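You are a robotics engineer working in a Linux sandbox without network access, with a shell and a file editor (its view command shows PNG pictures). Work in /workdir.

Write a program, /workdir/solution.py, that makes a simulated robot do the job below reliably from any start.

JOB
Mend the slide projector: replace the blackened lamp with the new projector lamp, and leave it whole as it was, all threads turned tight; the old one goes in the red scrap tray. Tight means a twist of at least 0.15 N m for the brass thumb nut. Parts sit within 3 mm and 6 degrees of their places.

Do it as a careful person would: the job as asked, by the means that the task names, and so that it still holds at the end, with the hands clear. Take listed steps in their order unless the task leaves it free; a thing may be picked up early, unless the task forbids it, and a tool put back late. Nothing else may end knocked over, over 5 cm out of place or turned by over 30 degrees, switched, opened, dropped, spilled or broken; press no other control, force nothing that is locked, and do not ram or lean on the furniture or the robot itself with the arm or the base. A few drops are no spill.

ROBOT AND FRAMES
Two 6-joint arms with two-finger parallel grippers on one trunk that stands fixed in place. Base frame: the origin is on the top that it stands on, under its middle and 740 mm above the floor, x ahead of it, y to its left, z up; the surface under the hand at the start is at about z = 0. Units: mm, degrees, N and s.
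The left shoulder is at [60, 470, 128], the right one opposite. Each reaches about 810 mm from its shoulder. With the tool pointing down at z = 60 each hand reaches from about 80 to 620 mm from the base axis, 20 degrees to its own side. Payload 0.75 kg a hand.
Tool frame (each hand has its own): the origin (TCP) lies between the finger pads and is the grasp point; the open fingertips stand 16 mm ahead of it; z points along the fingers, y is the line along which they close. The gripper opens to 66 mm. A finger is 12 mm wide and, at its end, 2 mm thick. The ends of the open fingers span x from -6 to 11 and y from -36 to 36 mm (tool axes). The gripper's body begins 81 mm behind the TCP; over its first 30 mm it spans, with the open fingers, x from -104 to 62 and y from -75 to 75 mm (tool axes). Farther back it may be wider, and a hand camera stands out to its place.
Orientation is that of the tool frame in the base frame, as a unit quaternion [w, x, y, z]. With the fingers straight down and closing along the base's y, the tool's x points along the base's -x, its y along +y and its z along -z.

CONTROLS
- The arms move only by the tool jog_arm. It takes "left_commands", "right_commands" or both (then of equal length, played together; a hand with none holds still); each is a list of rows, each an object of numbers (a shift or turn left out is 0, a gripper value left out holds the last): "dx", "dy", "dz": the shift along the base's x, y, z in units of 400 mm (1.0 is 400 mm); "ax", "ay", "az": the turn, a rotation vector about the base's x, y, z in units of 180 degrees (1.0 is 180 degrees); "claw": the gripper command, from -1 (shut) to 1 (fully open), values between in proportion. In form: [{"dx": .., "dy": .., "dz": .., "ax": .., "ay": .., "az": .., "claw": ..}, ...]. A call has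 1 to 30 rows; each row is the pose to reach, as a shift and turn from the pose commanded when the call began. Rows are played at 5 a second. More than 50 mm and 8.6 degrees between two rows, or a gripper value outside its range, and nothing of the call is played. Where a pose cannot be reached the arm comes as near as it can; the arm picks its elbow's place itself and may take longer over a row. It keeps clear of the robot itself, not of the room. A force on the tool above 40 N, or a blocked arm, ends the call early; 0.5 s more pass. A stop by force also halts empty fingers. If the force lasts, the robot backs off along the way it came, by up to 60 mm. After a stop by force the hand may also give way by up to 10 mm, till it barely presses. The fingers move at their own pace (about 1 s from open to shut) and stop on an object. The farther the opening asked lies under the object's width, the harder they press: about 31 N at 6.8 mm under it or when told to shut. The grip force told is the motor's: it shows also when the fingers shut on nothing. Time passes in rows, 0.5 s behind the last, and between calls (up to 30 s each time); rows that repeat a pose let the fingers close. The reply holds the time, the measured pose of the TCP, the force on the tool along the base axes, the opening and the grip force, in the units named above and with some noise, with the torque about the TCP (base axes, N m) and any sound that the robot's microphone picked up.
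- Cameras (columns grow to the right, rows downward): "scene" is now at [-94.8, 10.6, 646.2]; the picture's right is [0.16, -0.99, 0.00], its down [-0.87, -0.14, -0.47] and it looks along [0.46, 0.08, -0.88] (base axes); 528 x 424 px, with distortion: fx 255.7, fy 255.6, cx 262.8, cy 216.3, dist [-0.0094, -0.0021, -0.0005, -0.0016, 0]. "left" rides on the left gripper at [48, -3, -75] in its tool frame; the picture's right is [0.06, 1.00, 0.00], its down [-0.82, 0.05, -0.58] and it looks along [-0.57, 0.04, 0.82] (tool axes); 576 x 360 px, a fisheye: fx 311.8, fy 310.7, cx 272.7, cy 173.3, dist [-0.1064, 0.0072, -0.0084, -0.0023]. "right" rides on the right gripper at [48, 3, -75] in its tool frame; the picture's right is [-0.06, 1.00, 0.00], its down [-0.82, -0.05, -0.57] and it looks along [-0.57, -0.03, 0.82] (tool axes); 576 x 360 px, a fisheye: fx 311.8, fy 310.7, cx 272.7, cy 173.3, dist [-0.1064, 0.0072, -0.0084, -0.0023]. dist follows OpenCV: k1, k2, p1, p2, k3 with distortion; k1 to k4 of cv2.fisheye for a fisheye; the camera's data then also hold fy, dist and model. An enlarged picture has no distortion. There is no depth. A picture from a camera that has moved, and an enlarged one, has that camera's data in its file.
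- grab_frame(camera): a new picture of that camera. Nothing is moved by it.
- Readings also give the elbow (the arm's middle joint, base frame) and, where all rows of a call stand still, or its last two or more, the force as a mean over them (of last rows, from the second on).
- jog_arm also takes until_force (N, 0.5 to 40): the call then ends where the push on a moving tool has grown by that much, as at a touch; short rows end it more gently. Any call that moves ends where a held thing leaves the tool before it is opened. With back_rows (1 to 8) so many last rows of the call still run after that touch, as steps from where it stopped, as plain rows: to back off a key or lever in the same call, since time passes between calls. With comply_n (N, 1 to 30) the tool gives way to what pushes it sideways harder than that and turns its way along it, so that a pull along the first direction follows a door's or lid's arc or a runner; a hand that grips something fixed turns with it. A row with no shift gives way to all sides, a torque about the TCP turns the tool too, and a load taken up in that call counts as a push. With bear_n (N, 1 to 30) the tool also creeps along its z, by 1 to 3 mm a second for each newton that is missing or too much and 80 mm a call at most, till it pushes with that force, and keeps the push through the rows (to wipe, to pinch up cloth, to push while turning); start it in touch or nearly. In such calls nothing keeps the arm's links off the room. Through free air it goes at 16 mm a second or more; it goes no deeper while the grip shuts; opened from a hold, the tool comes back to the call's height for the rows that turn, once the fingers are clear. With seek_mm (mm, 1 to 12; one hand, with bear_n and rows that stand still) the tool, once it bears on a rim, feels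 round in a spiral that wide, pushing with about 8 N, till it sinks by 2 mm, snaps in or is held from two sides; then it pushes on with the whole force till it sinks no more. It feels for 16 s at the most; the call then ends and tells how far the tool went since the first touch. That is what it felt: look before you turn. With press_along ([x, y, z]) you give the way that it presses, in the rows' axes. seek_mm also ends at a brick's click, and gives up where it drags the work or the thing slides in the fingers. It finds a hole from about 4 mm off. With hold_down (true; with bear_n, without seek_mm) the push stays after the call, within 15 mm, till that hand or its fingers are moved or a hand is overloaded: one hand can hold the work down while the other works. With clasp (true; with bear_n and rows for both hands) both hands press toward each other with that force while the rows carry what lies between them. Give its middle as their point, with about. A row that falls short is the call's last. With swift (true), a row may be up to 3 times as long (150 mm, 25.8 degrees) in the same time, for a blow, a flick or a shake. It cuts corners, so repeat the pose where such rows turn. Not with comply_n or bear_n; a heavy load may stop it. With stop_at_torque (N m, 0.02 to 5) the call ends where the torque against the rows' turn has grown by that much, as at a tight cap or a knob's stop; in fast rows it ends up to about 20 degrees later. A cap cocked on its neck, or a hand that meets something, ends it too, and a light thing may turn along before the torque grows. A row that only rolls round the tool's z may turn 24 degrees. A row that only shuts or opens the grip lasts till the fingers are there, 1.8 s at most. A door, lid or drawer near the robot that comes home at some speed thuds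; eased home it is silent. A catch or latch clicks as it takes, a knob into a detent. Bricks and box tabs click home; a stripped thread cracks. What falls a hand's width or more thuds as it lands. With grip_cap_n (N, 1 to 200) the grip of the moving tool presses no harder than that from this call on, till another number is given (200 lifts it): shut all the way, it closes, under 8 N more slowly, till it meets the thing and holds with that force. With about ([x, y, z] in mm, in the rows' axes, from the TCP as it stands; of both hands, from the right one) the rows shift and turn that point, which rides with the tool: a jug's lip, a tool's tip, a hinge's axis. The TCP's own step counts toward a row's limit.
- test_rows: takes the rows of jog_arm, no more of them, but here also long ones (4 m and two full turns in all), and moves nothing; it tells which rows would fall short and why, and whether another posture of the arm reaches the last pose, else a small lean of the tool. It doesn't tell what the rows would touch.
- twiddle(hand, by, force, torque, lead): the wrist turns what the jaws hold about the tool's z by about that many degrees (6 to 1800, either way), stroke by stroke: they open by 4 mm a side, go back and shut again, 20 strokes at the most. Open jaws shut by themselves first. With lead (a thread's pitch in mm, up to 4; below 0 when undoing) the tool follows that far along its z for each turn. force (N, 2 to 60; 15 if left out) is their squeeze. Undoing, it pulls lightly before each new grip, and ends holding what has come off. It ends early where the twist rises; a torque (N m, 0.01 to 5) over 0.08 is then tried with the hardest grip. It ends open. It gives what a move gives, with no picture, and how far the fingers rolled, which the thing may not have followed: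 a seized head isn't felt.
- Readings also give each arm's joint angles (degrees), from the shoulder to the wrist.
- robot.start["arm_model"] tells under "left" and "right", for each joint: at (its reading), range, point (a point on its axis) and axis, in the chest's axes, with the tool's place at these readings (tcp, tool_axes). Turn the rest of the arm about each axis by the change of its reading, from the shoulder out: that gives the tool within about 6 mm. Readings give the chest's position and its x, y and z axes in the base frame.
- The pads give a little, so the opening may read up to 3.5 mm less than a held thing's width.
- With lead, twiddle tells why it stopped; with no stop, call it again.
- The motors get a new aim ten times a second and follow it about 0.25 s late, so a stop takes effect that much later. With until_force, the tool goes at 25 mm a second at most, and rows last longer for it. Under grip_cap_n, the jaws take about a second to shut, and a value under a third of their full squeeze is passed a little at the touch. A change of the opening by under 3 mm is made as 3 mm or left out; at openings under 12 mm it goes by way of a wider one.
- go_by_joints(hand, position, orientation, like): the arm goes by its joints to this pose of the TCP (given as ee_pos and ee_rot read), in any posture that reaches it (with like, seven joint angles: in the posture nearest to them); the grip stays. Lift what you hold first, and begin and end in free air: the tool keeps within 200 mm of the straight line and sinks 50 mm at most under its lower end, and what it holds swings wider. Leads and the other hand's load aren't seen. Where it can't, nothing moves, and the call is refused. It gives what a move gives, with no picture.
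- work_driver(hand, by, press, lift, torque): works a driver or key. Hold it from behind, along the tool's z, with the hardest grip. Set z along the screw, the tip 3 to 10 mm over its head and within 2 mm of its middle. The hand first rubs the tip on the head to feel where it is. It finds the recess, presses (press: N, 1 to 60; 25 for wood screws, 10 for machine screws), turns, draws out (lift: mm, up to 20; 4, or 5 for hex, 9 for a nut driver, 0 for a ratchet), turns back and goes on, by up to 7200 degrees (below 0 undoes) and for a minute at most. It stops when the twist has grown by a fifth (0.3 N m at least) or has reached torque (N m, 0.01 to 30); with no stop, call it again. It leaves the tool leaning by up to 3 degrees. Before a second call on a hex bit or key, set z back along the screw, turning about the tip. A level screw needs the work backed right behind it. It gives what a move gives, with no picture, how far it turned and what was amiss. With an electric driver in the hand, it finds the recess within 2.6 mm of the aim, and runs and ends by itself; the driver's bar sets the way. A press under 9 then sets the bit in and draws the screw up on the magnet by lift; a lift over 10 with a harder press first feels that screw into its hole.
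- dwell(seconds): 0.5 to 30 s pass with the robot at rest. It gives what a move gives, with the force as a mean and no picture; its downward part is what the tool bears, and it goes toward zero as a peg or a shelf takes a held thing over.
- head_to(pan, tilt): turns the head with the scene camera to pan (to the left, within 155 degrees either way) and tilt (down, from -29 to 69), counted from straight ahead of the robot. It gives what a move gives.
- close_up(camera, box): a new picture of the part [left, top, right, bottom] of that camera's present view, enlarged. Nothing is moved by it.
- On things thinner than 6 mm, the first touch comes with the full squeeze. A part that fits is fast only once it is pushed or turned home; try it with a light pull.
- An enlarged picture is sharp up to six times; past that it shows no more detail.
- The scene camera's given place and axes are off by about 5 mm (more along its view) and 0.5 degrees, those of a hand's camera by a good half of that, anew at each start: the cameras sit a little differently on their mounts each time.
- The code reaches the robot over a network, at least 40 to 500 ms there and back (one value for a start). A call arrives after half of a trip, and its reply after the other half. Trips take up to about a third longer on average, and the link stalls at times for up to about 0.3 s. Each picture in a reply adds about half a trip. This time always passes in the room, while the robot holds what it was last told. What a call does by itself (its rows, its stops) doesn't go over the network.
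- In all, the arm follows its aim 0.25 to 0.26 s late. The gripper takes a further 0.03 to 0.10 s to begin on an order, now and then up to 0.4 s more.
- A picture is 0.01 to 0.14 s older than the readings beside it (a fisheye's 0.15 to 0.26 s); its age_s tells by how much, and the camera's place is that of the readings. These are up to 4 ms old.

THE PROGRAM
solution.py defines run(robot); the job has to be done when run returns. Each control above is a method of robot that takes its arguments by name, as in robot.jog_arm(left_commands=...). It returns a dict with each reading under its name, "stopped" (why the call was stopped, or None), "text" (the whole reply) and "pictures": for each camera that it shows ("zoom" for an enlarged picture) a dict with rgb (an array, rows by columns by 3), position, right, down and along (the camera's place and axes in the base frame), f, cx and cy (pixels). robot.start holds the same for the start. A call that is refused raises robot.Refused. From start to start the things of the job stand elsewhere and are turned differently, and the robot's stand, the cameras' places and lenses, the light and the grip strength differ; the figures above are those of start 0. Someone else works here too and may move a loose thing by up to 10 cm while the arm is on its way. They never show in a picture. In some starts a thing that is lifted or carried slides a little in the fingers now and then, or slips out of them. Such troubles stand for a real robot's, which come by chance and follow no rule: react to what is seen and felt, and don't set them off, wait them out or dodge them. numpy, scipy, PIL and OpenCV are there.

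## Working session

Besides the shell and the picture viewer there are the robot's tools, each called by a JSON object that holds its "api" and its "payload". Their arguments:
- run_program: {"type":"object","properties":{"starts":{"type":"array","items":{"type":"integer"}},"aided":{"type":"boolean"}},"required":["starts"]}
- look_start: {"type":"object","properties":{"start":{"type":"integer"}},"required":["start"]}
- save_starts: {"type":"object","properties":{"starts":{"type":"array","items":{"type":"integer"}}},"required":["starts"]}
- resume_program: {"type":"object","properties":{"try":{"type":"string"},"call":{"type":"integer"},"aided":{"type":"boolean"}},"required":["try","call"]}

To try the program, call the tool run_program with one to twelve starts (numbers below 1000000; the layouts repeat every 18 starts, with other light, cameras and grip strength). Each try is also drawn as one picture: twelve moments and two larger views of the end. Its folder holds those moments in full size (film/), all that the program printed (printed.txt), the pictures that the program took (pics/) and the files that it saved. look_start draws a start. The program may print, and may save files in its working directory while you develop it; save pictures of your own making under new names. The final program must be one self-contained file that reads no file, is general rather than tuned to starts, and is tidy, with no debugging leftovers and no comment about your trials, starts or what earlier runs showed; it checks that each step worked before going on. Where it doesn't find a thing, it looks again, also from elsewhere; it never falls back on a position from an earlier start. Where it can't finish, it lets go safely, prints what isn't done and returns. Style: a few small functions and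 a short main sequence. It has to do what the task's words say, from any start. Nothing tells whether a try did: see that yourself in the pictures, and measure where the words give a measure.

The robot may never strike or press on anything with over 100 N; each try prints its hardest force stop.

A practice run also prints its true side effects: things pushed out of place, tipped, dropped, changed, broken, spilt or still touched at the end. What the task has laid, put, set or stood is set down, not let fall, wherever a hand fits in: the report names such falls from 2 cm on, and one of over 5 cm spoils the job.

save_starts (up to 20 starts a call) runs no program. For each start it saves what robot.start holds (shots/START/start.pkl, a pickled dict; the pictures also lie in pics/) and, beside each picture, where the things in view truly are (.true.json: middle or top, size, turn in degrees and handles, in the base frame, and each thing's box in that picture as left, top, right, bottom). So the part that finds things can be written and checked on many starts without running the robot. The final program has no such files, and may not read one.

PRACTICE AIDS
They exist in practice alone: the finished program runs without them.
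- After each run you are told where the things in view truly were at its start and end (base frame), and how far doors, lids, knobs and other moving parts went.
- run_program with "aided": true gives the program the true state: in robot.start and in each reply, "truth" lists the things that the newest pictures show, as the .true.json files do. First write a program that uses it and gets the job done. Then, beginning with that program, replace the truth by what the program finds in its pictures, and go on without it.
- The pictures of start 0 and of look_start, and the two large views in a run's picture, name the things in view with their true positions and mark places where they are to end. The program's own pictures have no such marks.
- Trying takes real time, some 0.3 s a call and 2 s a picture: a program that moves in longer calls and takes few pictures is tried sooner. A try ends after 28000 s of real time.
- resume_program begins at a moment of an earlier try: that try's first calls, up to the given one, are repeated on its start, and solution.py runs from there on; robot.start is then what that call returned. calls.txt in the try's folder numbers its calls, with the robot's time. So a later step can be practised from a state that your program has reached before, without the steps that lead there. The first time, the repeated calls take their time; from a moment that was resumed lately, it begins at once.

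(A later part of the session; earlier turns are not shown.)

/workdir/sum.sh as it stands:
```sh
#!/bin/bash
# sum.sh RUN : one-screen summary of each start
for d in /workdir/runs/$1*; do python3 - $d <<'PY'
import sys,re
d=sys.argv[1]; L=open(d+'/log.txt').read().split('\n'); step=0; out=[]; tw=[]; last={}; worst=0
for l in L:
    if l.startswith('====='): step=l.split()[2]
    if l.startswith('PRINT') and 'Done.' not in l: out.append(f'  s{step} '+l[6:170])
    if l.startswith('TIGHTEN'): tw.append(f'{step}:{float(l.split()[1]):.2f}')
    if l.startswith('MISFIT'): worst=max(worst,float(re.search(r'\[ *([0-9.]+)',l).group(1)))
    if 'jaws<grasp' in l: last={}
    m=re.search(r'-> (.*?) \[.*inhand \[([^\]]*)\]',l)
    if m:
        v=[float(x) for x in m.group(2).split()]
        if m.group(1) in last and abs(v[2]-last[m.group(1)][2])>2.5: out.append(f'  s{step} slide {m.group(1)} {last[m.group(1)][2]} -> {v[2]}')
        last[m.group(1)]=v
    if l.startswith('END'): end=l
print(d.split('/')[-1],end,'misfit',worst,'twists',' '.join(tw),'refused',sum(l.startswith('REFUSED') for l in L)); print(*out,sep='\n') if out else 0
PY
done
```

{"api": "run_program", "payload": {"starts": [300013,300016,300017,300019,300021,300023,300022,300011,300010,300015,300014,300009], "aided": true}}

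```text
start 300013: the program ran to its end; ended at 627 s after 490 calls; force stops 0; side effects: none; picture: runs/042_start300013/film.png
truly, at the start (base frame, mm): slide projector middle [258.0, 19.0, 87.0], turned -130.0 degrees; lamp hood middle [300.0, 70.0, 107.0], turned -130.0 degrees; new projector lamp middle [165.0, -312.0, 24.0], turned 67.0 degrees; brass thumb nut middle [270.0, 94.0, 178.0], turned -130.0 degrees; brass thumb nut middle [329.0, 46.0, 178.0], turned -130.0 degrees; scrap top [105.0, 289.0, 4.0], turned -129.0 degrees; projector leaflet middle [469.0, 402.0, 133.0], turned -95.0 degrees; red scrap tray middle [105.0, 289.0, 15.0], turned -129.0 degrees; spare lamp parts board middle [145.0, -270.0, 11.0], turned -101.0 degrees
truly, at the end (base frame, mm): slide projector middle [258.0, 19.0, 87.0], turned -130.0 degrees; lamp chimney middle [301.0, 69.0, 84.0], turned -127.0 degrees; copper heat baffle middle [100.0, 36.0, 9.0], turned -132.0 degrees; lamp hood middle [278.0, 247.0, 73.0], turned 19.0 degrees; new projector lamp middle [300.0, 70.0, 79.0], turned -53.0 degrees; brass thumb nut middle [198.0, 185.0, 16.0], turned -55.0 degrees; brass thumb nut middle [93.0, 131.0, 16.0], turned 99.0 degrees; blackened lamp middle [116.0, 285.0, 20.0], turned -54.0 degrees; scrap top [105.0, 289.0, 4.0], turned -129.0 degrees; projector leaflet middle [469.0, 402.0, 133.0], turned -95.0 degrees; spare lamp parts board middle [145.0, -270.0, 11.0], turned -102.0 degrees; red scrap tray middle [105.0, 289.0, 15.0], turned -129.0 degrees
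Trouble: the heat baffle is not where it should be
Trouble: there is no room to take the heat baffle
Trouble: there is no room to take the heat baffle
Trouble: the heat baffle does not get into the hand
Trouble: the heat baffle does not get into the hand
Trouble: the heat baffle does not get into the hand
Not done: fit the heat baffle, fit the hood, fit the thumb nut, fit the thumb nut, draw back

start 300016: the program ran to its end; ended at 999 s after 629 calls; force stops 0; side effects: none; picture: runs/042_start300016/film.png
truly, at the start (base frame, mm): slide projector middle [189.0, -67.0, 87.0], turned 69.0 degrees; lamp hood middle [166.0, -128.0, 107.0], turned 69.0 degrees; new projector lamp middle [203.0, 292.0, 24.0], turned 88.0 degrees; brass thumb nut middle [202.0, -142.0, 178.0], turned 69.0 degrees; brass thumb nut middle [131.0, -115.0, 178.0], turned 69.0 degrees; scrap top [224.0, -307.0, 4.0], turned 59.0 degrees; red scrap tray middle [224.0, -307.0, 15.0], turned 59.0 degrees; spare lamp parts board middle [202.0, 247.0, 11.0], turned 107.0 degrees
truly, at the end (base frame, mm): slide projector middle [189.0, -67.0, 87.0], turned 69.0 degrees; lamp hood middle [167.0, -129.0, 106.0], turned 69.0 degrees; new projector lamp middle [166.0, -128.0, 79.0], turned 92.0 degrees; brass thumb nut middle [202.0, -142.0, 178.0], turned 83.0 degrees; brass thumb nut middle [131.0, -115.0, 178.0], turned 103.0 degrees; blackened lamp middle [223.0, -306.0, 20.0], turned 12.0 degrees; scrap top [224.0, -306.0, 4.0], turned 59.0 degrees; red scrap tray middle [224.0, -306.0, 15.0], turned 59.0 degrees; toaster browning dial middle [320.0, -732.0, 38.0], turned to 100.0 degrees (shut 0.0, open 250.0); spare lamp parts board middle [201.0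, 247.0, 11.0], turned 107.0 degrees; toaster cancel button middle [380.0, -735.0, 38.0], slid to -0.0 (shut 0.0, open 2.0); toaster lever middle [350.0, -841.0, 126.0], slid to -0.0 (shut 0.0, open 76.0)
truly, parts that move: toaster browning dial turns from 0 (shut) to 250 (open) degrees: 100 at the start, 100 to 100 on the way, 100 at the end; toaster cancel button slides from 0 (shut) to 2 (open) mm: -0 at the start, -0 to -0 on the way, -0 at the end; toaster lever slides from 0 (shut) to 76 (open) mm: -0 at the start, -0 to -0 on the way, -0 at the end
Done.

start 300017: the program ran to its end; ended at 954 s after 718 calls; force stops 0; side effects: none; picture: runs/042_start300017/film.png
truly, at the start (base frame, mm): slide projector middle [253.0, 118.0, 87.0], turned 13.0 degrees; lamp hood middle [189.0, 103.0, 107.0], turned 13.0 degrees; new projector lamp middle [335.0, 381.0, 16.0], turned -60.0 degrees; brass thumb nut middle [197.0, 66.0, 178.0], turned 13.0 degrees; brass thumb nut middle [180.0, 140.0, 178.0], turned 13.0 degrees; scrap top [61.0, -152.0, 4.0], turned 82.0 degrees; spare lamp parts board middle [433.0, 258.0, 11.0], turned 56.0 degrees
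truly, at the end (base frame, mm): slide projector middle [253.0, 118.0, 87.0], turned 13.0 degrees; lamp hood middle [188.0, 103.0, 106.0], turned 14.0 degrees; new projector lamp middle [189.0, 103.0, 79.0], turned 48.0 degrees; brass thumb nut middle [197.0, 66.0, 178.0], turned 51.0 degrees; brass thumb nut middle [180.0, 140.0, 178.0], turned 48.0 degrees; blackened lamp middle [61.0, -157.0, 20.0], turned -7.0 degrees; scrap top [61.0, -151.0, 4.0], turned 82.0 degrees; spare lamp parts board middle [433.0, 258.0, 11.0], turned 56.0 degrees
truly, parts that move: toaster browning dial turns from 0 (shut) to 250 (open) degrees: 100 at the start, 100 to 100 on the way, 100 at the end; toaster cancel button slides from 0 (shut) to 2 (open) mm: -0 at the start, -0 to -0 on the way, -0 at the end
Done.

start 300019: the program ran to its end; ended at 1132 s after 734 calls; force stops 0; side effects: none; picture: runs/042_start300019/film.png
truly, at the start (base frame, mm): slide projector middle [215.0, 105.0, 87.0], turned 19.0 degrees; lamp hood middle [152.0, 84.0, 107.0], turned 19.0 degrees; new projector lamp middle [417.0, 273.0, 24.0], turned 12.0 degrees; brass thumb nut middle [164.0, 48.0, 178.0], turned 19.0 degrees; brass thumb nut middle [140.0, 120.0, 178.0], turned 19.0 degrees; scrap top [20.0, -179.0, 4.0], turned 42.0 degrees; spare lamp parts board middle [467.0, 273.0, 11.0], turned 43.0 degrees
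truly, at the end (base frame, mm): slide projector middle [215.0, 105.0, 87.0], turned 19.0 degrees; lamp hood middle [152.0, 84.0, 106.0], turned 19.0 degrees; new projector lamp middle [152.0, 84.0, 79.0], turned 99.0 degrees; brass thumb nut middle [164.0, 48.0, 178.0], turned 16.0 degrees; brass thumb nut middle [140.0, 120.0, 178.0], turned 59.0 degrees; blackened lamp middle [23.0, -176.0, 20.0], turned 132.0 degrees; scrap top [20.0, -178.0, 4.0], turned 42.0 degrees; spare lamp parts board middle [467.0, 273.0, 11.0], turned 43.0 degrees
truly, parts that move: toaster browning dial turns from 0 (shut) to 250 (open) degrees: 100 at the start, 100 to 100 on the way, 100 at the end; toaster cancel button slides from 0 (shut) to 2 (open) mm: -0 at the start, -0 to -0 on the way, -0 at the end
Done.

start 300021: the program ran to its end; ended at 992 s after 661 calls; force stops 0; side effects: none; picture: runs/042_start300021/film.png
truly, at the start (base frame, mm): slide projector middle [219.0, 84.0, 87.0], turned -117.0 degrees; lamp hood middle [249.0, 143.0, 107.0], turned -117.0 degrees; new projector lamp middle [268.0, -227.0, 24.0], turned -141.0 degrees; brass thumb nut middle [215.0, 160.0, 178.0], turned -117.0 degrees; brass thumb nut middle [283.0, 126.0, 178.0], turned -117.0 degrees; scrap top [332.0, 326.0, 4.0], turned -62.0 degrees; red scrap tray middle [332.0, 326.0, 15.0], turned -62.0 degrees; spare lamp parts board middle [301.0, -228.0, 11.0], turned -59.0 degrees; projector leaflet middle [612.0, 389.0, 133.0], turned -83.0 degrees
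truly, at the end (base frame, mm): slide projector middle [219.0, 84.0, 87.0], turned -117.0 degrees; lamp hood middle [248.0, 143.0, 106.0], turned -117.0 degrees; new projector lamp middle [249.0, 143.0, 79.0], turned -48.0 degrees; brass thumb nut middle [215.0, 160.0, 178.0], turned -84.0 degrees; brass thumb nut middle [283.0, 126.0, 178.0], turned -78.0 degrees; blackened lamp middle [332.0, 316.0, 20.0], turned -154.0 degrees; scrap top [332.0, 326.0, 4.0], turned -62.0 degrees; red scrap tray middle [332.0, 326.0, 15.0], turned -62.0 degrees; spare lamp parts board middle [300.0, -228.0, 11.0], turned -59.0 degrees; projector leaflet middle [612.0, 389.0, 133.0], turned -83.0 degrees; toaster browning dial middle [130.0, 732.0, 38.0], turned to 100.0 degrees (shut 0.0, open 250.0)
truly, parts that move: toaster browning dial turns from 0 (shut) to 250 (open) degrees: 100 at the start, 100 to 100 on the way, 100 at the end; toaster cancel button slides from 0 (shut) to 2 (open) mm: -0 at the start, -0 to -0 on the way, -0 at the end
Done.

start 300023: the program ran to its end; ended at 947 s after 598 calls; force stops 0; side effects: none; picture: runs/042_start300023/film.png
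truly, at the start (base frame, mm): slide projector middle [160.0, 110.0, 87.0], turned -81.0 degrees; lamp hood middle [150.0, 176.0, 107.0], turned -81.0 degrees; new projector lamp middle [177.0, -152.0, 16.0], turned -74.0 degrees; brass thumb nut middle [112.0, 170.0, 178.0], turned -81.0 degrees; brass thumb nut middle [187.0, 181.0, 178.0], turned -81.0 degrees; scrap top [226.0, 348.0, 4.0], turned -114.0 degrees; red scrap tray middle [226.0, 348.0, 15.0], turned -114.0 degrees; spare lamp parts board middle [233.0, -308.0, 11.0], turned -79.0 degrees; projector leaflet middle [550.0, 386.0, 133.0], turned -98.0 degrees
truly, at the end (base frame, mm): slide projector middle [160.0, 110.0, 87.0], turned -81.0 degrees; lamp hood middle [150.0, 175.0, 106.0], turned -81.0 degrees; new projector lamp middle [150.0, 176.0, 79.0], turned -9.0 degrees; brass thumb nut middle [112.0, 170.0, 178.0], turned -37.0 degrees; brass thumb nut middle [188.0, 181.0, 178.0], turned -38.0 degrees; blackened lamp middle [223.0, 348.0, 20.0], turned 141.0 degrees; scrap top [226.0, 348.0, 4.0], turned -114.0 degrees; red scrap tray middle [226.0, 348.0, 15.0], turned -114.0 degrees; spare lamp parts board middle [233.0, -308.0, 11.0], turned -79.0 degrees; projector leaflet middle [550.0, 386.0, 133.0], turned -98.0 degrees
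truly, parts that move: toaster browning dial turns from 0 (shut) to 250 (open) degrees: 100 at the start, 100 to 100 on the way, 100 at the end; toaster cancel button slides from 0 (shut) to 2 (open) mm: -0 at the start, -0 to -0 on the way, -0 at the end
Done.

start 300022: the program ran to its end; ended at 1050 s after 796 calls; force stops 0; side effects: none; picture: runs/042_start300022/film.png
truly, at the start (base frame, mm): slide projector middle [199.0, -66.0, 87.0], turned -49.0 degrees; lamp hood middle [155.0, -16.0, 107.0], turned -49.0 degrees; new projector lamp middle [103.0, -280.0, 24.0], turned -77.0 degrees; brass thumb nut middle [127.0, -41.0, 178.0], turned -49.0 degrees; brass thumb nut middle [184.0, 9.0, 178.0], turned -49.0 degrees; scrap top [51.0, 254.0, 4.0], turned -85.0 degrees; projector leaflet middle [389.0, 338.0, 133.0], turned -93.0 degrees; spare lamp parts board middle [111.0, -311.0, 11.0], turned -114.0 degrees; typewriter 1 key middle [385.0, 822.0, 78.0], slid to -0.0 (shut 0.0, open 10.0)
truly, at the end (base frame, mm): slide projector middle [197.0, -67.0, 87.0], turned -48.0 degrees; lamp hood middle [152.0, -20.0, 106.0], turned -47.0 degrees; brass thumb nut middle [124.0, -44.0, 178.0], turned -9.0 degrees; brass thumb nut middle [180.0, 7.0, 178.0], turned -21.0 degrees; blackened lamp middle [55.0, 254.0, 20.0], turned 5.0 degrees; scrap top [51.0, 254.0, 4.0], turned -85.0 degrees; projector leaflet middle [389.0, 338.0, 133.0], turned -93.0 degrees; spare lamp parts board middle [111.0, -311.0, 11.0], turned -114.0 degrees
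truly, parts that move: typewriter 1 key slides from 0 (shut) to 10 (open) mm: -0 at the start, -0 to -0 on the way, -0 at the end
Trouble: the thumb nut is not where it should be
Trouble: there is no room to take the new lamp
Trouble: there is no room to take the new lamp
Done.

start 300011: the program ran to its end; ended at 889 s after 651 calls; force stops 0; side effects: none; picture: runs/042_start300011/film.png
truly, at the start (base frame, mm): slide projector middle [229.0, 52.0, 87.0], turned -129.0 degrees; lamp hood middle [270.0, 104.0, 107.0], turned -129.0 degrees; new projector lamp middle [174.0, -249.0, 22.0], turned -133.0 degrees; brass thumb nut middle [241.0, 127.0, 178.0], turned -129.0 degrees; brass thumb nut middle [300.0, 80.0, 178.0], turned -129.0 degrees; scrap top [154.0, 310.0, 4.0], turned -72.0 degrees; red scrap tray middle [154.0, 310.0, 15.0], turned -72.0 degrees; projector leaflet middle [497.0, 395.0, 133.0], turned -87.0 degrees; spare lamp parts board middle [226.0, -279.0, 11.0], turned -96.0 degrees
truly, at the end (base frame, mm): slide projector middle [229.0, 52.0, 87.0], turned -129.0 degrees; lamp hood middle [272.0, 103.0, 106.0], turned -129.0 degrees; new projector lamp middle [270.0, 104.0, 79.0], turned -66.0 degrees; brass thumb nut middle [241.0, 127.0, 178.0], turned -86.0 degrees; brass thumb nut middle [300.0, 80.0, 178.0], turned -129.0 degrees; blackened lamp middle [161.0, 312.0, 20.0], turned -28.0 degrees; scrap top [154.0, 310.0, 4.0], turned -72.0 degrees; projector leaflet middle [497.0, 395.0, 133.0], turned -87.0 degrees; spare lamp parts board middle [226.0, -279.0, 11.0], turned -96.0 degrees; red scrap tray middle [154.0, 310.0, 15.0], turned -72.0 degrees
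truly, parts that move: typewriter Q key slides from 0 (shut) to 10 (open) mm: -0 at the start, -0 to -0 on the way, -0 at the end
Done.

start 300010: the program ran to its end; ended at 1096 s after 687 calls; force stops 0; side effects: none; picture: runs/042_start300010/film.png
truly, at the start (base frame, mm): slide projector middle [184.0, 91.0, 87.0], turned 38.0 degrees; lamp hood middle [132.0, 50.0, 107.0], turned 38.0 degrees; new projector lamp middle [353.0, 182.0, 24.0], turned 56.0 degrees; brass thumb nut middle [156.0, 21.0, 178.0], turned 38.0 degrees; brass thumb nut middle [109.0, 80.0, 178.0], turned 38.0 degrees; scrap top [-4.0, -202.0, 4.0], turned 49.0 degrees; spare lamp parts board middle [352.0, 226.0, 11.0], turned 33.0 degrees
truly, at the end (base frame, mm): slide projector middle [184.0, 91.0, 87.0], turned 38.0 degrees; lamp hood middle [133.0, 50.0, 106.0], turned 39.0 degrees; new projector lamp middle [132.0, 50.0, 79.0], turned 158.0 degrees; brass thumb nut middle [156.0, 21.0, 178.0], turned 76.0 degrees; brass thumb nut middle [109.0, 80.0, 178.0], turned 79.0 degrees; blackened lamp middle [-14.0, -188.0, 20.0], turned 140.0 degrees; scrap top [-7.0, -200.0, 4.0], turned 49.0 degrees; spare lamp parts board middle [352.0, 226.0, 11.0], turned 33.0 degrees
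Done.

start 300015: the program ran to its end; ended at 1237 s after 714 calls; force stops 0; side effects: none; picture: runs/042_start300015/film.png
truly, at the start (base frame, mm): slide projector middle [215.0, 179.0, 87.0], turned 9.0 degrees; lamp hood middle [150.0, 168.0, 107.0], turned 9.0 degrees; new projector lamp middle [489.0, 305.0, 24.0], turned -119.0 degrees; brass thumb nut middle [156.0, 130.0, 178.0], turned 9.0 degrees; brass thumb nut middle [144.0, 205.0, 178.0], turned 9.0 degrees; scrap top [25.0, -204.0, 4.0], turned 26.0 degrees; spare lamp parts board middle [483.0, 269.0, 11.0], turned 55.0 degrees
truly, at the end (base frame, mm): slide projector middle [215.0, 179.0, 87.0], turned 9.0 degrees; lamp chimney middle [150.0, 168.0, 84.0], turned 9.0 degrees; copper heat baffle middle [150.0, 168.0, 147.0], turned 9.0 degrees; lamp hood middle [150.0, 167.0, 106.0], turned 10.0 degrees; new projector lamp middle [150.0, 168.0, 79.0], turned 58.0 degrees; brass thumb nut middle [156.0, 130.0, 178.0], turned 47.0 degrees; brass thumb nut middle [144.0, 205.0, 178.0], turned 50.0 degrees; blackened lamp middle [39.0, -228.0, 20.0], turned -63.0 degrees; scrap top [25.0, -203.0, 4.0], turned 26.0 degrees; spare lamp parts board middle [483.0, 269.0, 11.0], turned 55.0 degrees
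truly, parts that move: toaster browning dial turns from 0 (shut) to 250 (open) degrees: 100 at the start, 100 to 100 on the way, 100 at the end; toaster cancel button slides from 0 (shut) to 2 (open) mm: -0 at the start, -0 to -0 on the way, -0 at the end; toaster lever slides from 0 (shut) to 76 (open) mm: -0 at the start, -0 to -0 on the way, -0 at the end
Done.

start 300014: the program ran to its end; ended at 964 s after 646 calls; force stops 0; side effects: none; picture: runs/042_start300014/film.png
truly, at the start (base frame, mm): slide projector middle [291.0, 11.0, 87.0], turned 102.0 degrees; lamp hood middle [304.0, -53.0, 107.0], turned 102.0 degrees; new projector lamp middle [316.0, 172.0, 16.0], turned -130.0 degrees; brass thumb nut middle [341.0, -46.0, 178.0], turned 102.0 degrees; brass thumb nut middle [267.0, -61.0, 178.0], turned 102.0 degrees; scrap top [41.0, -166.0, 4.0], turned 72.0 degrees; red scrap tray middle [41.0, -166.0, 15.0], turned 72.0 degrees; spare lamp parts board middle [442.0, 297.0, 11.0], turned 18.0 degrees
truly, at the end (base frame, mm): slide projector middle [291.0, 11.0, 87.0], turned 101.0 degrees; lamp hood middle [303.0, -54.0, 106.0], turned 102.0 degrees; new projector lamp middle [304.0, -54.0, 79.0], turned -122.0 degrees; brass thumb nut middle [341.0, -46.0, 178.0], turned 138.0 degrees; brass thumb nut middle [266.0, -61.0, 178.0], turned 145.0 degrees; blackened lamp middle [56.0, -183.0, 20.0], turned 150.0 degrees; scrap top [41.0, -166.0, 4.0], turned 73.0 degrees; spare lamp parts board middle [442.0, 297.0, 11.0], turned 18.0 degrees
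truly, parts that move: toaster browning dial turns from 0 (shut) to 250 (open) degrees: 100 at the start, 100 to 100 on the way, 100 at the end
Done.

start 300009: the program ran to its end; ended at 890 s after 681 calls; force stops 0; side effects: none; picture: runs/042_start300009/film.png
truly, at the start (base frame, mm): slide projector middle [161.0, 0.0, 87.0], turned -79.0 degrees; lamp hood middle [149.0, 65.0, 107.0], turned -79.0 degrees; new projector lamp middle [92.0, -307.0, 24.0], turned -164.0 degrees; brass thumb nut middle [111.0, 58.0, 178.0], turned -79.0 degrees; brass thumb nut middle [186.0, 72.0, 178.0], turned -79.0 degrees; scrap top [69.0, 252.0, 4.0], turned -116.0 degrees; projector leaflet middle [406.0, 361.0, 133.0], turned -88.0 degrees; red scrap tray middle [69.0, 252.0, 15.0], turned -116.0 degrees; spare lamp parts board middle [118.0, -281.0, 11.0], turned -102.0 degrees
truly, at the end (base frame, mm): slide projector middle [161.0, 0.0, 87.0], turned -79.0 degrees; lamp hood middle [149.0, 65.0, 106.0], turned -79.0 degrees; new projector lamp middle [149.0, 65.0, 79.0], turned -22.0 degrees; brass thumb nut middle [112.0, 58.0, 178.0], turned -38.0 degrees; brass thumb nut middle [186.0, 72.0, 178.0], turned -40.0 degrees; blackened lamp middle [74.0, 260.0, 20.0], turned -57.0 degrees; scrap top [70.0, 252.0, 4.0], turned -116.0 degrees; projector leaflet middle [406.0, 361.0, 133.0], turned -88.0 degrees; spare lamp parts board middle [118.0, -282.0, 11.0], turned -102.0 degrees
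Done.
```

```bash
cd /workdir; ./sum.sh 042; awk '/STEP 9/,0' runs/042_start300013/log.txt | grep -vE "go<|jaws<" | cut -c1-170 | head -70
```

```text
042_start300009 END t 889.7 cpu 30 misfit 0.9 twists 11:0.29 12:0.24 12:0.27 refused 0
  s3 slide hood 135.8 -> 145.2
  s7 slide new lamp 36.7 -> 27.9
  s7 slide new lamp 27.9 -> 31.2
  s10 slide hood 129.2 -> 135.9
042_start300010 END t 1095.5 cpu 25 misfit 0.9 twists 11:0.30 12:0.23 12:0.25 12:0.32 refused 1
  s10 slide hood 129.0 -> 133.8
042_start300011 END t 889.2 cpu 22 misfit 0.9 twists 11:0.30 12:0.27 refused 0
  s7 slide new lamp 38.8 -> 33.8
042_start300013 END t 627.0 cpu 58 misfit 1.3 twists  refused 0
  s4 Trouble: the heat baffle is not where it should be lose<by_joints<swing<swing<put<park<take_off
  s7 slide new lamp 44.2 -> 41.1
  s9 Trouble: there is no room to take the heat baffle choose<best_hold<grip<pick<pick_up<fetch<put_on
  s9 Trouble: there is no room to take the heat baffle choose<best_hold<grip<pick<pick_up<fetch<put_on
  s9 Trouble: the heat baffle does not get into the hand fetch<put_on
  s9 Trouble: the heat baffle does not get into the hand fetch<put_on
  s9 Trouble: the heat baffle does not get into the hand fetch<put_on
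  s10 Not done: fit the heat baffle, fit the hood, fit the thumb nut, fit the thumb nut, draw back 
042_start300014 END t 963.4 cpu 27 misfit 1.1 twists 11:0.26 11:0.29 12:0.23 12:0.27 refused 3
042_start300015 END t 1237.0 cpu 33 misfit 1.3 twists 11:0.24 11:0.28 12:0.26 refused 1
  s7 slide new lamp 36.0 -> 33.2
042_start300016 END t 999.0 cpu 21 misfit 0.9 twists 11:0.31 12:0.32 refused 0
  s9 slide heat baffle 4.0 -> 9.8
042_start300017 END t 954.4 cpu 27 misfit 1.3 twists 11:0.26 11:0.24 11:0.27 12:0.29 refused 0
  s6 slide old lamp 59.8 -> 56.9
042_start300019 END t 1131.9 cpu 29 misfit 1.3 twists 11:0.26 11:0.30 12:0.20 12:0.22 12:0.38 refused 0
  s4 slide heat baffle 2.4 -> 6.0
  s7 slide new lamp 38.5 -> 34.7
  s10 slide hood 129.1 -> 134.1
042_start300021 END t 991.8 cpu 27 misfit 1.4 twists 11:0.26 11:0.23 11:0.26 12:0.25 12:0.30 refused 1
042_start300022 END t 1050.0 cpu 61 misfit 1.4 twists 11:0.26 12:0.28 refused 2
  s2 Trouble: the thumb nut is not where it should be lose<sight<onto_nut<unscrew<take_off
  s6 slide old lamp 57.8 -> 52.7
  s6 slide old lamp 52.7 -> 58.1
  s7 Trouble: there is no room to take the new lamp choose<best_hold<grip<pick<pick_up<fetch<put_on
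  s7 slide new lamp 42.1 -> 48.4
  s7 Trouble: there is no room to take the new lamp choose<best_hold<grip<hand_over<fetch<put_on
  s7 slide new lamp 48.4 -> 42.1
  s7 slide new lamp 41.5 -> 44.2
042_start300023 END t 947.2 cpu 24 misfit 0.7 twists 11:0.32 12:0.29 refused 0
  s3 slide hood 128.7 -> 131.8
===== STEP 9 put_on ['heat baffle'] t 532.0 cpu 42
533.8 l swing<swing<rest P[-14.9 -42.3 264.2] ln[0.3 0.9] j6 -0 lag F[-0.5, 0.0, -3.3] Mz-0.01 w58.4/0.2  
535.8 l swing<swing<rest B[204.7 466.8 389.2] ln[ 5.6 -1.6] j6 0 lag F[1.2, -1.4, 2.6] Mz0.11 w58.4/0.1  
536.9 l swing<swing<rest B[290.3 466.6 342.4] ln[ 5.7 -1.8] j6 0 lag F[1.0, 1.2, 3.2] Mz-0.03 w58.4/0.0  
541.0 r swing<swing<reach B[  91.  -269.9   65.4] ln[36.1 -7.8] j6 38 lag F[-0.4, 1.3, 2.0] Mz-0.12 w50.4/0.1  
  FIT73 r look<measure<grip 0.96 n150 0.0s  | heat baffle 0.96 [ 2.3  1.6 -3.6  0.3  0.1 -0.1]
   -> heat baffle [ 144.  -277.8    8.3] axis [-0.   -0.01  1.  ] yaw -102 err [-44.  313.8   0.7] tilt [180]
PRINT Trouble: there is no room to take the heat baffle choose<best_hold<grip<pick<pick_up<fetch<put_on
547.0 r swing<swing<rest B[ 277.3 -477.9  345.5] ln[ 3.8 -2.4] j6 -0 lag F[0.4, 0.5, -3.6] Mz0.06 w60.4/0.1  
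549.8 r swing<swing<peer B[  74.9 -279.9  131.2] ln[0.2 0.4] j6 -79 lag F[1.2, 3.4, 1.0] Mz0.09 w60.4/0.0  
  FIT74 r look<check<look_over 0.85 n65 0.1s  | heat baffle 0.86 [ 2.4  2.7  0.6 -0.1  0.   0.5]
   -> heat baffle [ 146.4 -275.1    9. ] axis [-0. -0.  1.] yaw -102 err [-46.4 311.1   0. ] tilt [180]
551.1 r swing<swing<peer B[  76.6 -280.   130.3] ln[ 0.2 -0.2] j6 -79 lag F[-0.8, -4.0, -4.7] Mz-0.05 w60.4/0.1  
  FIT75 r look<check<look_over 0.84 n67 0.1s  | heat baffle 0.85 [ 0.6  0.7  0.4 -0.  -0.2  0. ]
   -> heat baffle [ 147.  -274.3    9.4] axis [-0.01 -0.    1.  ] yaw -102 err [-47.  310.3  -0.4] tilt [180]
555.3 r swing<swing<reach B[  96.9 -264.8   63. ] ln[36.4 -7.3] j6 38 lag F[0.0, 1.7, 1.2] Mz-0.13 w50.0/0.2  
  FIT76 r look<measure<grip 0.94 n164 0.0s  | heat baffle 0.95 [-2.6 -0.5 -1.   0.2 -0.5 -0.2]
   -> heat baffle [ 144.5 -274.9    8.4] axis [-0.02 -0.01  1.  ] yaw -102 err [-44.5 310.9   0.6] tilt [180]
PRINT Trouble: there is no room to take the heat baffle choose<best_hold<grip<pick<pick_up<fetch<put_on
561.4 r swing<swing<rest B[ 278.9 -477.5  345. ] ln[ 3.3 -2.2] j6 0 lag F[0.6, 0.1, -4.0] Mz0.08 w60.0/0.0  
564.1 r swing<swing<peer B[  76.5 -277.9  132.1] ln[ 0.1 -0. ] j6 -78 lag F[0.5, 3.7, 1.6] Mz0.13 w60.0/0.0  
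  FIT77 r look<check<look_over 0.86 n64 0.0s  | heat baffle 0.86 [ 1.7 -0.2  0.2  0.   0.   0.3]
   -> heat baffle [ 146.2 -275.     8.6] axis [-0.02 -0.01  1.  ] yaw -101 err [-46.2 311.    0.4] tilt [180]
565.4 r swing<swing<peer B[  76.8 -277.8  131.6] ln[-0.1  0.1] j6 -78 lag F[-0.8, 0.4, 0.1] Mz0.0 w60.0/0.0  
  FIT78 r look<check<look_over 0.86 n65 0.0s  | heat baffle 0.86 [ 0.5  0.3  0.4 -0.  -0.1  0. ]
   -> heat baffle [ 146.7 -274.7    8.9] axis [-0.02 -0.01  1.  ] yaw -101 err [-46.7 310.7   0.1] tilt [180]
566.8 r swing<swing<peer B[  77.1 -277.8  131.7] ln[-0.1  0.1] j6 -78 lag F[-1.1, -1.2, 0.8] Mz-0.08 w60.0/0.1  
  FIT79 r look<check<look_over 0.88 n65 0.0s  | heat baffle 0.88 [ 0.1  0.  -0.1  0.  -0.   0.1]
   -> heat baffle [ 146.7 -274.7    8.8] axis [-0.02 -0.01  1.  ] yaw -101 err [-46.7 310.7   0.2] tilt [180]
568.0 r swing<swing<peer B[  77.2 -277.7  131.8] ln[-0.1  0.1] j6 -78 lag F[-0.8, -1.6, 0.2] Mz-0.09 w60.0/0.1  
  FIT80 r look<check<look_over 0.83 n66 0.1s  | heat baffle 0.85 [-0.1  0.  -0.   0.  -0.1  0. ]
   -> heat baffle [ 146.6 -274.7    8.8] axis [-0.02 -0.01  1.  ] yaw -101 err [-46.6 310.7   0.2] tilt [180]
569.4 r swing<swing<peer B[  77.2 -277.6  131.9] ln[-0.1  0.1] j6 -78 lag F[-0.7, -1.3, -0.4] Mz-0.06 w60.0/0.1  
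  FIT81 r look<check<look_over 0.83 n66 0.1s  | heat baffle 0.85 [-0.   0.  -0.1 -0.   0.  -0. ]
   -> heat baffle [ 146.6 -274.7    8.7] axis [-0.02 -0.01  1.  ] yaw -101 err [-46.6 310.7   0.3] tilt [180]
570.8 r swing<swing<peer B[  77.3 -277.5  131.9] ln[-0.1  0.1] j6 -78 lag F[-0.4, -0.4, -0.6] Mz-0.03 w60.0/0.0  
  FIT82 r look<check<look_over 0.85 n65 0.1s  | heat baffle 0.86 [-0.  -0.2 -0.1 -0.1 -0.1 -0. ]
   -> heat baffle [ 146.6 -274.8    8.6] axis [-0.02 -0.    1.  ] yaw -101 err [-46.6 310.8   0.4] tilt [180]
572.2 r swing<swing<peer B[  77.3 -277.4  132. ] ln[-0.1  0.2] j6 -78 lag F[-2.6, -0.9, -0.1] Mz-0.05 w60.0/0.1  
  FIT83 r look<check<look_over 0.85 n65 0.1s  | heat baffle 0.86 [-0.1 -0.1 -0.  -0.  -0.   0. ]
   -> heat baffle [ 146.5 -274.9    8.6] axis [-0.02 -0.    1.  ] yaw -101 err [-46.5 310.9   0.4] tilt [180]
573.5 r swing<swing<peer B[  77.3 -277.3  132. ] ln[-0.1  0.2] j6 -78 lag F[-0.2, 0.7, -0.6] Mz-0.04 w60.0/0.1  
  FIT84 r look<check<look_over 0.85 n66 0.1s  | heat baffle 0.86 [ 0.4  0.1 -0.3  0.1  0.1  0. ]
   -> heat baffle [ 146.9 -274.8    8.4] axis [-0.02 -0.01  1.  ] yaw -101 err [-46.9 310.8   0.6] tilt [180]
574.9 r swing<swing<peer B[  77.3 -277.3  132.1] ln[-0.1  0.2] j6 -78 lag F[-1.4, 0.0, -0.2] Mz-0.06 w60.0/0.0  
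  FIT85 r look<check<look_over 0.85 n65 0.1s  | heat baffle 0.86 [-0.  -0.  -0.  -0.  -0.  -0.1]
   -> heat baffle [ 146.9 -274.8    8.3] axis [-0.02 -0.01  1.  ] yaw -101 err [-46.9 310.8   0.7] tilt [180]
576.3 r swing<swing<peer B[  77.4 -277.   132.1] ln[-0.1  0.3] j6 -78 lag F[-0.4, 0.5, 1.2] Mz-0.02 w60.0/0.1  
  FIT86 r look<check<look_over 0.85 n65 0.1s  | heat baffle 0.86 [-0.   0.   0.  -0.1  0.  -0.1]
   -> heat baffle [ 146.8 -274.8    8.4] axis [-0.02 -0.    1.  ] yaw -101 err [-46.8 310.8   0.6] tilt [180]
577.7 r swing<swing<peer B[  77.4 -277.   132.1] ln[-0.1  0.3] j6 -78 lag F[-1.2, 0.6, 0.2] Mz-0.03 w60.0/0.0  
  FIT87 r look<check<look_over 0.86 n65 0.0s  | heat baffle 0.88 [ 0.1  0.  -0.1  0.1  0.1  0.1]
   -> heat baffle [ 146.9 -274.8    8.2] axis [-0.02 -0.    1.  ] yaw -101 err [-46.9 310.8   0.8] tilt [180]
579.0 r swing<swing<peer B[  77.4 -277.   132. ] ln[-0.1  0.3] j6 -78 lag F[-0.3, -0.2, 1.7] Mz-0.07 w60.0/0.1  
  FIT88 r look<check<look_over 0.84 n67 0.1s  | heat baffle 0.85 [-0.1 -0.   0.2 -0.  -0.1  0. ]
   -> heat baffle [ 146.8 -274.8    8.5] axis [-0.02 -0.    1.  ] yaw -101 err [-46.8 310.8   0.5] tilt [180]
PRINT Trouble: the heat baffle does not get into the hand fetch<put_on
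584.2 r swing<swing<rest B[ 277.8 -477.   345.8] ln[ 3.5 -2.2] j6 0 lag F[-3.3, 0.7, -5.2] Mz-0.01 w66.0/0.1  
587.0 r swing<swing<peer B[  78.7 -276.3  131.4] ln[0.2 0.2] j6 -79 lag F[1.0, 2.6, 1.5] Mz0.06 w66.0/0.0  
  FIT89 r look<check<look_over 0.85 n65 0.1s  | heat baffle 0.86 [-0.6  0.1  0.1 -0.1 -0.  -0.1]
   -> heat baffle [ 146.2 -274.7    8.5] axis [-0.02 -0.    1.  ] yaw -101 err [-46.2 310.7   0.5] tilt [180]
588.4 r swing<swing<peer B[  78.5 -277.5  131.3] ln[ 0.1 -0.1] j6 -79 lag F[0.2, -0.9, -1.2] Mz-0.05 w66.0/0.0  
  FIT90 r look<check<look_over 0.85 n65 0.1s  | heat baffle 0.86 [ 0.6 -0.1 -0.1 -0.   0.   0.1]
   -> heat baffle [ 146.8 -274.8    8.5] axis [-0.02 -0.    1.  ] yaw -101 err [-46.8 310.8   0.5] tilt [180]
589.8 r swing<swing<peer B[  78.4 -277.4  131.3] ln[ 0.1 -0.1] j6 -78 lag F[-0.2, -2.2, -1.4] Mz-0.08 w66.0/0.0  
  FIT91 r look<check<look_over 0.86 n64 0.0s  | heat baffle 0.89 [ 0.1  0.1  0.  -0.   0.  -0. ]
   -> heat baffle [ 146.8 -274.7    8.5] axis [-0.02 -0.    1.  ] yaw -101 err [-46.8 310.7   0.5] tilt [180]
591.1 r swing<swing<peer B[  78.4 -277.3  131.4] ln[ 0.1 -0.1] j6 -78 lag F[-0.5, -2.5, -0.8] Mz-0.07 w66.0/0.0  
  FIT92 r look<check<look_over 0.85 n65 0.1s  | heat baffle 0.86 [-0.2 -0.1  0.2 -0.1 -0.1 -0. ]
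   -> heat baffle [ 146.7 -274.8    8.7] axis [-0.02 -0.    1.  ] yaw -101 err [-46.7 310.8   0.3] tilt [180]
```

View /workdir/runs/042_start300013/film.png

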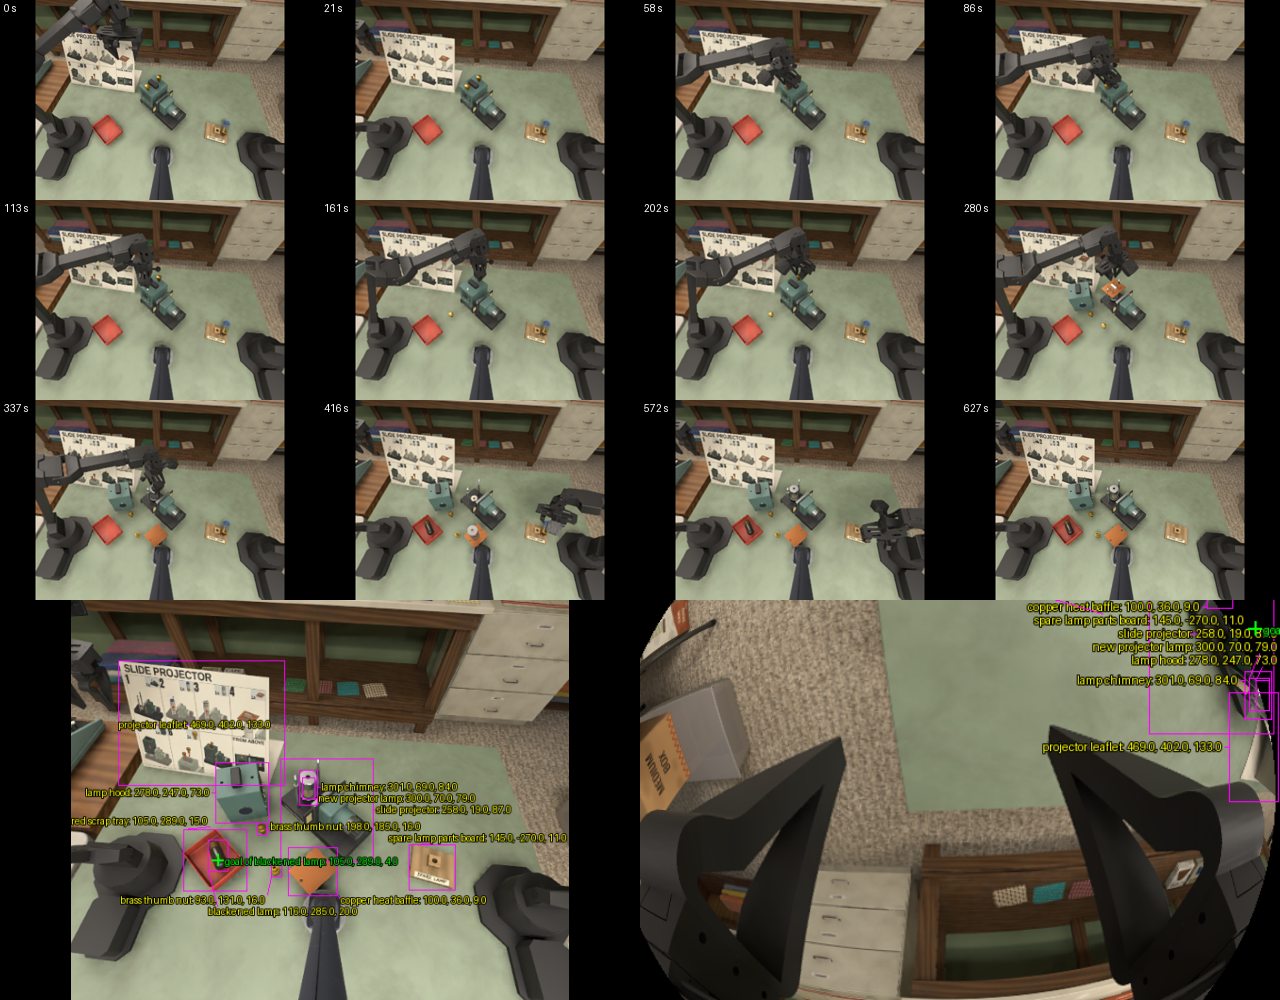

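```bash
cd /workdir && awk '/STEP 4/,/STEP 5/' runs/042_start300013/log.txt | tail -32 | cut -c1-190; echo; awk '/STEP 4/,/STEP 5/' runs/041_start200039/log.txt | grep -B7 -A2 PRINT | cut -c1-190; grep -h "lose<" runs/0[34]*/log.txt | grep -v "lose<sight" | cut -c1-140; ls runs | grep -c start
```

```text
291.4 l go<lift_out<pick P[  1.8   1.6 163.8] ln[ 0.  -0.1] j6 -68 lag[ 3.1 -0.3 21.7  0.3] F[-0.2, -2.5, -4.0] Mz-0.06 w11.3/32.8  
292.2 l go<settle<lift_out P[  1.9   1.6 164.1] ln[-0.2  0. ] j6 -68 lag[ 0.2 -2.1 21.4 -0.1] F[1.2, -2.4, -3.4] Mz-0.08 w11.3/32.7  
293.1 l go<settle<lift_out P[  2.    1.1 164.7] ln[-0.2  0. ] j6 -68 lag[ 0.4 -2.5 22.  -0.1] F[0.0, 0.2, -4.7] Mz-0.05 w11.3/33.4  
294.5 l go<lift_out<pick P[  2.    2.  203.6] ln[-0.4  0.1] j6 -68 lag[-0.3 -2.2 10.2 -0.2] F[-3.9, 6.9, -5.8] Mz-0.01 w11.3/32.9  
  FIT31 l look<lift_out<pick 0.98 n465 0.1s  | heat baffle 0.99 [ 0.2  1.3 -2.6 -0.1  0.1 -0.4]
   -> heat baffle [301.5  65.9 195.9] axis [ 0. -0.  1.] yaw -130 inhand [0.2 0.2 0.5] [-0.  0. -1.] err [-0.5  3.1 -2.9] tilt [0]
309.6 l swing<swing<put B[170.4  53.8 215.7] ln[0.1 0.8] j6 -13 lag F[1.5, 7.1, -3.8] Mz0.0 w0.0/22.8 stopped (left hand): the held thing left the tool; the commanded pose is now the measure
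PRINT Trouble: the heat baffle is not where it should be lose<by_joints<swing<swing<put<park<take_off
311.3 l jaws<back_off<recover B[173.9  52.8 215.3] ln[0.3 0.6] j6 -14 lag[-2.7  0.8 10.5  0.3] F[1.4, -4.6, 2.9] Mz-0.02 w30.0/0.0  
312.7 l go<back_off<recover B[174.6  49.9 248.2] ln[0.2 1. ] j6 -15 lag[-2.4  0.7 10.4  0.7] F[-2.1, 6.7, -3.6] Mz0.04 w30.0/0.0  
315.0 l swing<swing<rest B[288.  465.5 343.2] ln[ 5.4 -1.6] j6 0 lag F[3.0, 0.0, 4.2] Mz-0.03 w30.0/0.0  
  FIT32 h look<spot<find 0.36 n660 1.2s  | heat baffle 0.36 [-4.8 -1.2 14.7 -0.3 -1.  -1. ]
   -> heat baffle [104.2  35.9   8.5] axis [0. 0. 1.] yaw 48 err [-4.2  1.1  0.5] tilt [180]
  FIT33 h look<spot<find 0.21 n650 1.1s  | heat baffle 0.21 [-2.2  8.   0.7  0.1 -0.4 -6.8]
   -> heat baffle [104.2  35.9   8.5] axis [0. 0. 1.] yaw 144 err [-4.2  1.1  0.5] tilt [180]
  FIT34 h look<spot<find 0.09 n513 1.1s  | heat baffle 0.12 [-27.7 -18.4  -1.3  -0.1  -0.1   0.3]
   -> heat baffle [104.2  35.9   8.5] axis [0. 0. 1.] yaw 96 err [-4.2  1.1  0.5] tilt [180]
  FIT35 h look<spot<find 0.08 n559 1.2s  | heat baffle 0.12 [-14.  -25.2  -0.7  -0.   -0.2  -3.8]
   -> heat baffle [104.2  35.9   8.5] axis [0. 0. 1.] yaw 0 err [-4.2  1.1  0.5] tilt [180]
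  FIT36 h look<spot<find 0.36 n660 1.1s  | heat baffle 0.36 [-4.7 -1.2 14.7 -0.3 -1.  -1. ]
   -> heat baffle [104.2  35.9   8.5] axis [0. 0. 1.] yaw 48 err [-4.2  1.1  0.5] tilt [180]
  FIT37 h look<spot<find 0.21 n651 1.0s  | heat baffle 0.21 [-2.1  8.   0.4  0.1 -0.3 -6.8]
   -> heat baffle [104.2  35.9   8.5] axis [0. 0. 1.] yaw 144 err [-4.2  1.1  0.5] tilt [180]
  FIT38 h look<spot<find 0.10 n513 1.0s  | heat baffle 0.12 [-27.  -17.   -1.5  -0.2  -0.1  -2.6]
   -> heat baffle [104.2  35.9   8.5] axis [0. 0. 1.] yaw 96 err [-4.2  1.1  0.5] tilt [180]
  FIT39 h look<spot<find 0.08 n620 1.1s  | heat baffle 0.11 [-10.9 -24.9   0.1  -0.2  -0.3  -1.2]
   -> heat baffle [104.2  35.9   8.5] axis [0. 0. 1.] yaw 0 err [-4.2  1.1  0.5] tilt [180]
327.0 l swing<swing<peer B[139.  155.7 179.2] ln[0.1 0.1] j6 4 lag F[-0.2, -0.4, 3.4] Mz-0.02 w30.0/0.1  
  FIT40 l look<spot<find 0.80 n40 0.1s  | heat baffle 0.85 [ 2.9 -5.3  3.4  0.1 -0.4 -6. ]
   -> heat baffle [ 141.8 -279.4   11.9] axis [-0.01 -0.    1.  ] yaw 78 err [-41.8 316.4  -2.9] tilt [180]
CHECKPOINT 4 calls 211 True
===== STEP 5 take_off ['chimney'] t 327.0 cpu 32

PRINT Trouble: the thumb nut is not where it should be lose<drop_now<drop_test
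PRINT Trouble: the thumb nut is not where it should be lose<drop_now<drop_test
PRINT Trouble: the chimney is not where it should be lose<drop_now<drop_test
PRINT Trouble: the heat baffle is not where it should be lose<drop_now<drop_test
PRINT Trouble: the new lamp is not where it should be lose<drop_now<drop_test
PRINT Trouble: the hood is not where it should be lose<drop_now<drop_test
PRINT Trouble: the new lamp is not where it should be lose<by_joints<swing<swing<hand_over<fetch<put_on
PRINT Trouble: the heat baffle is not where it should be lose<rows<go<lift_out<pick<pick_up<fetch<put_on
PRINT Trouble: the hood is not where it should be lose<rows<go<lift_out<pick<take_off
PRINT Trouble: the heat baffle is not where it should be lose<by_joints<swing<swing<lower_in<seat<put_on
PRINT Trouble: the heat baffle is not where it should be lose<by_joints<swing<swing<put<park<take_off
105
```

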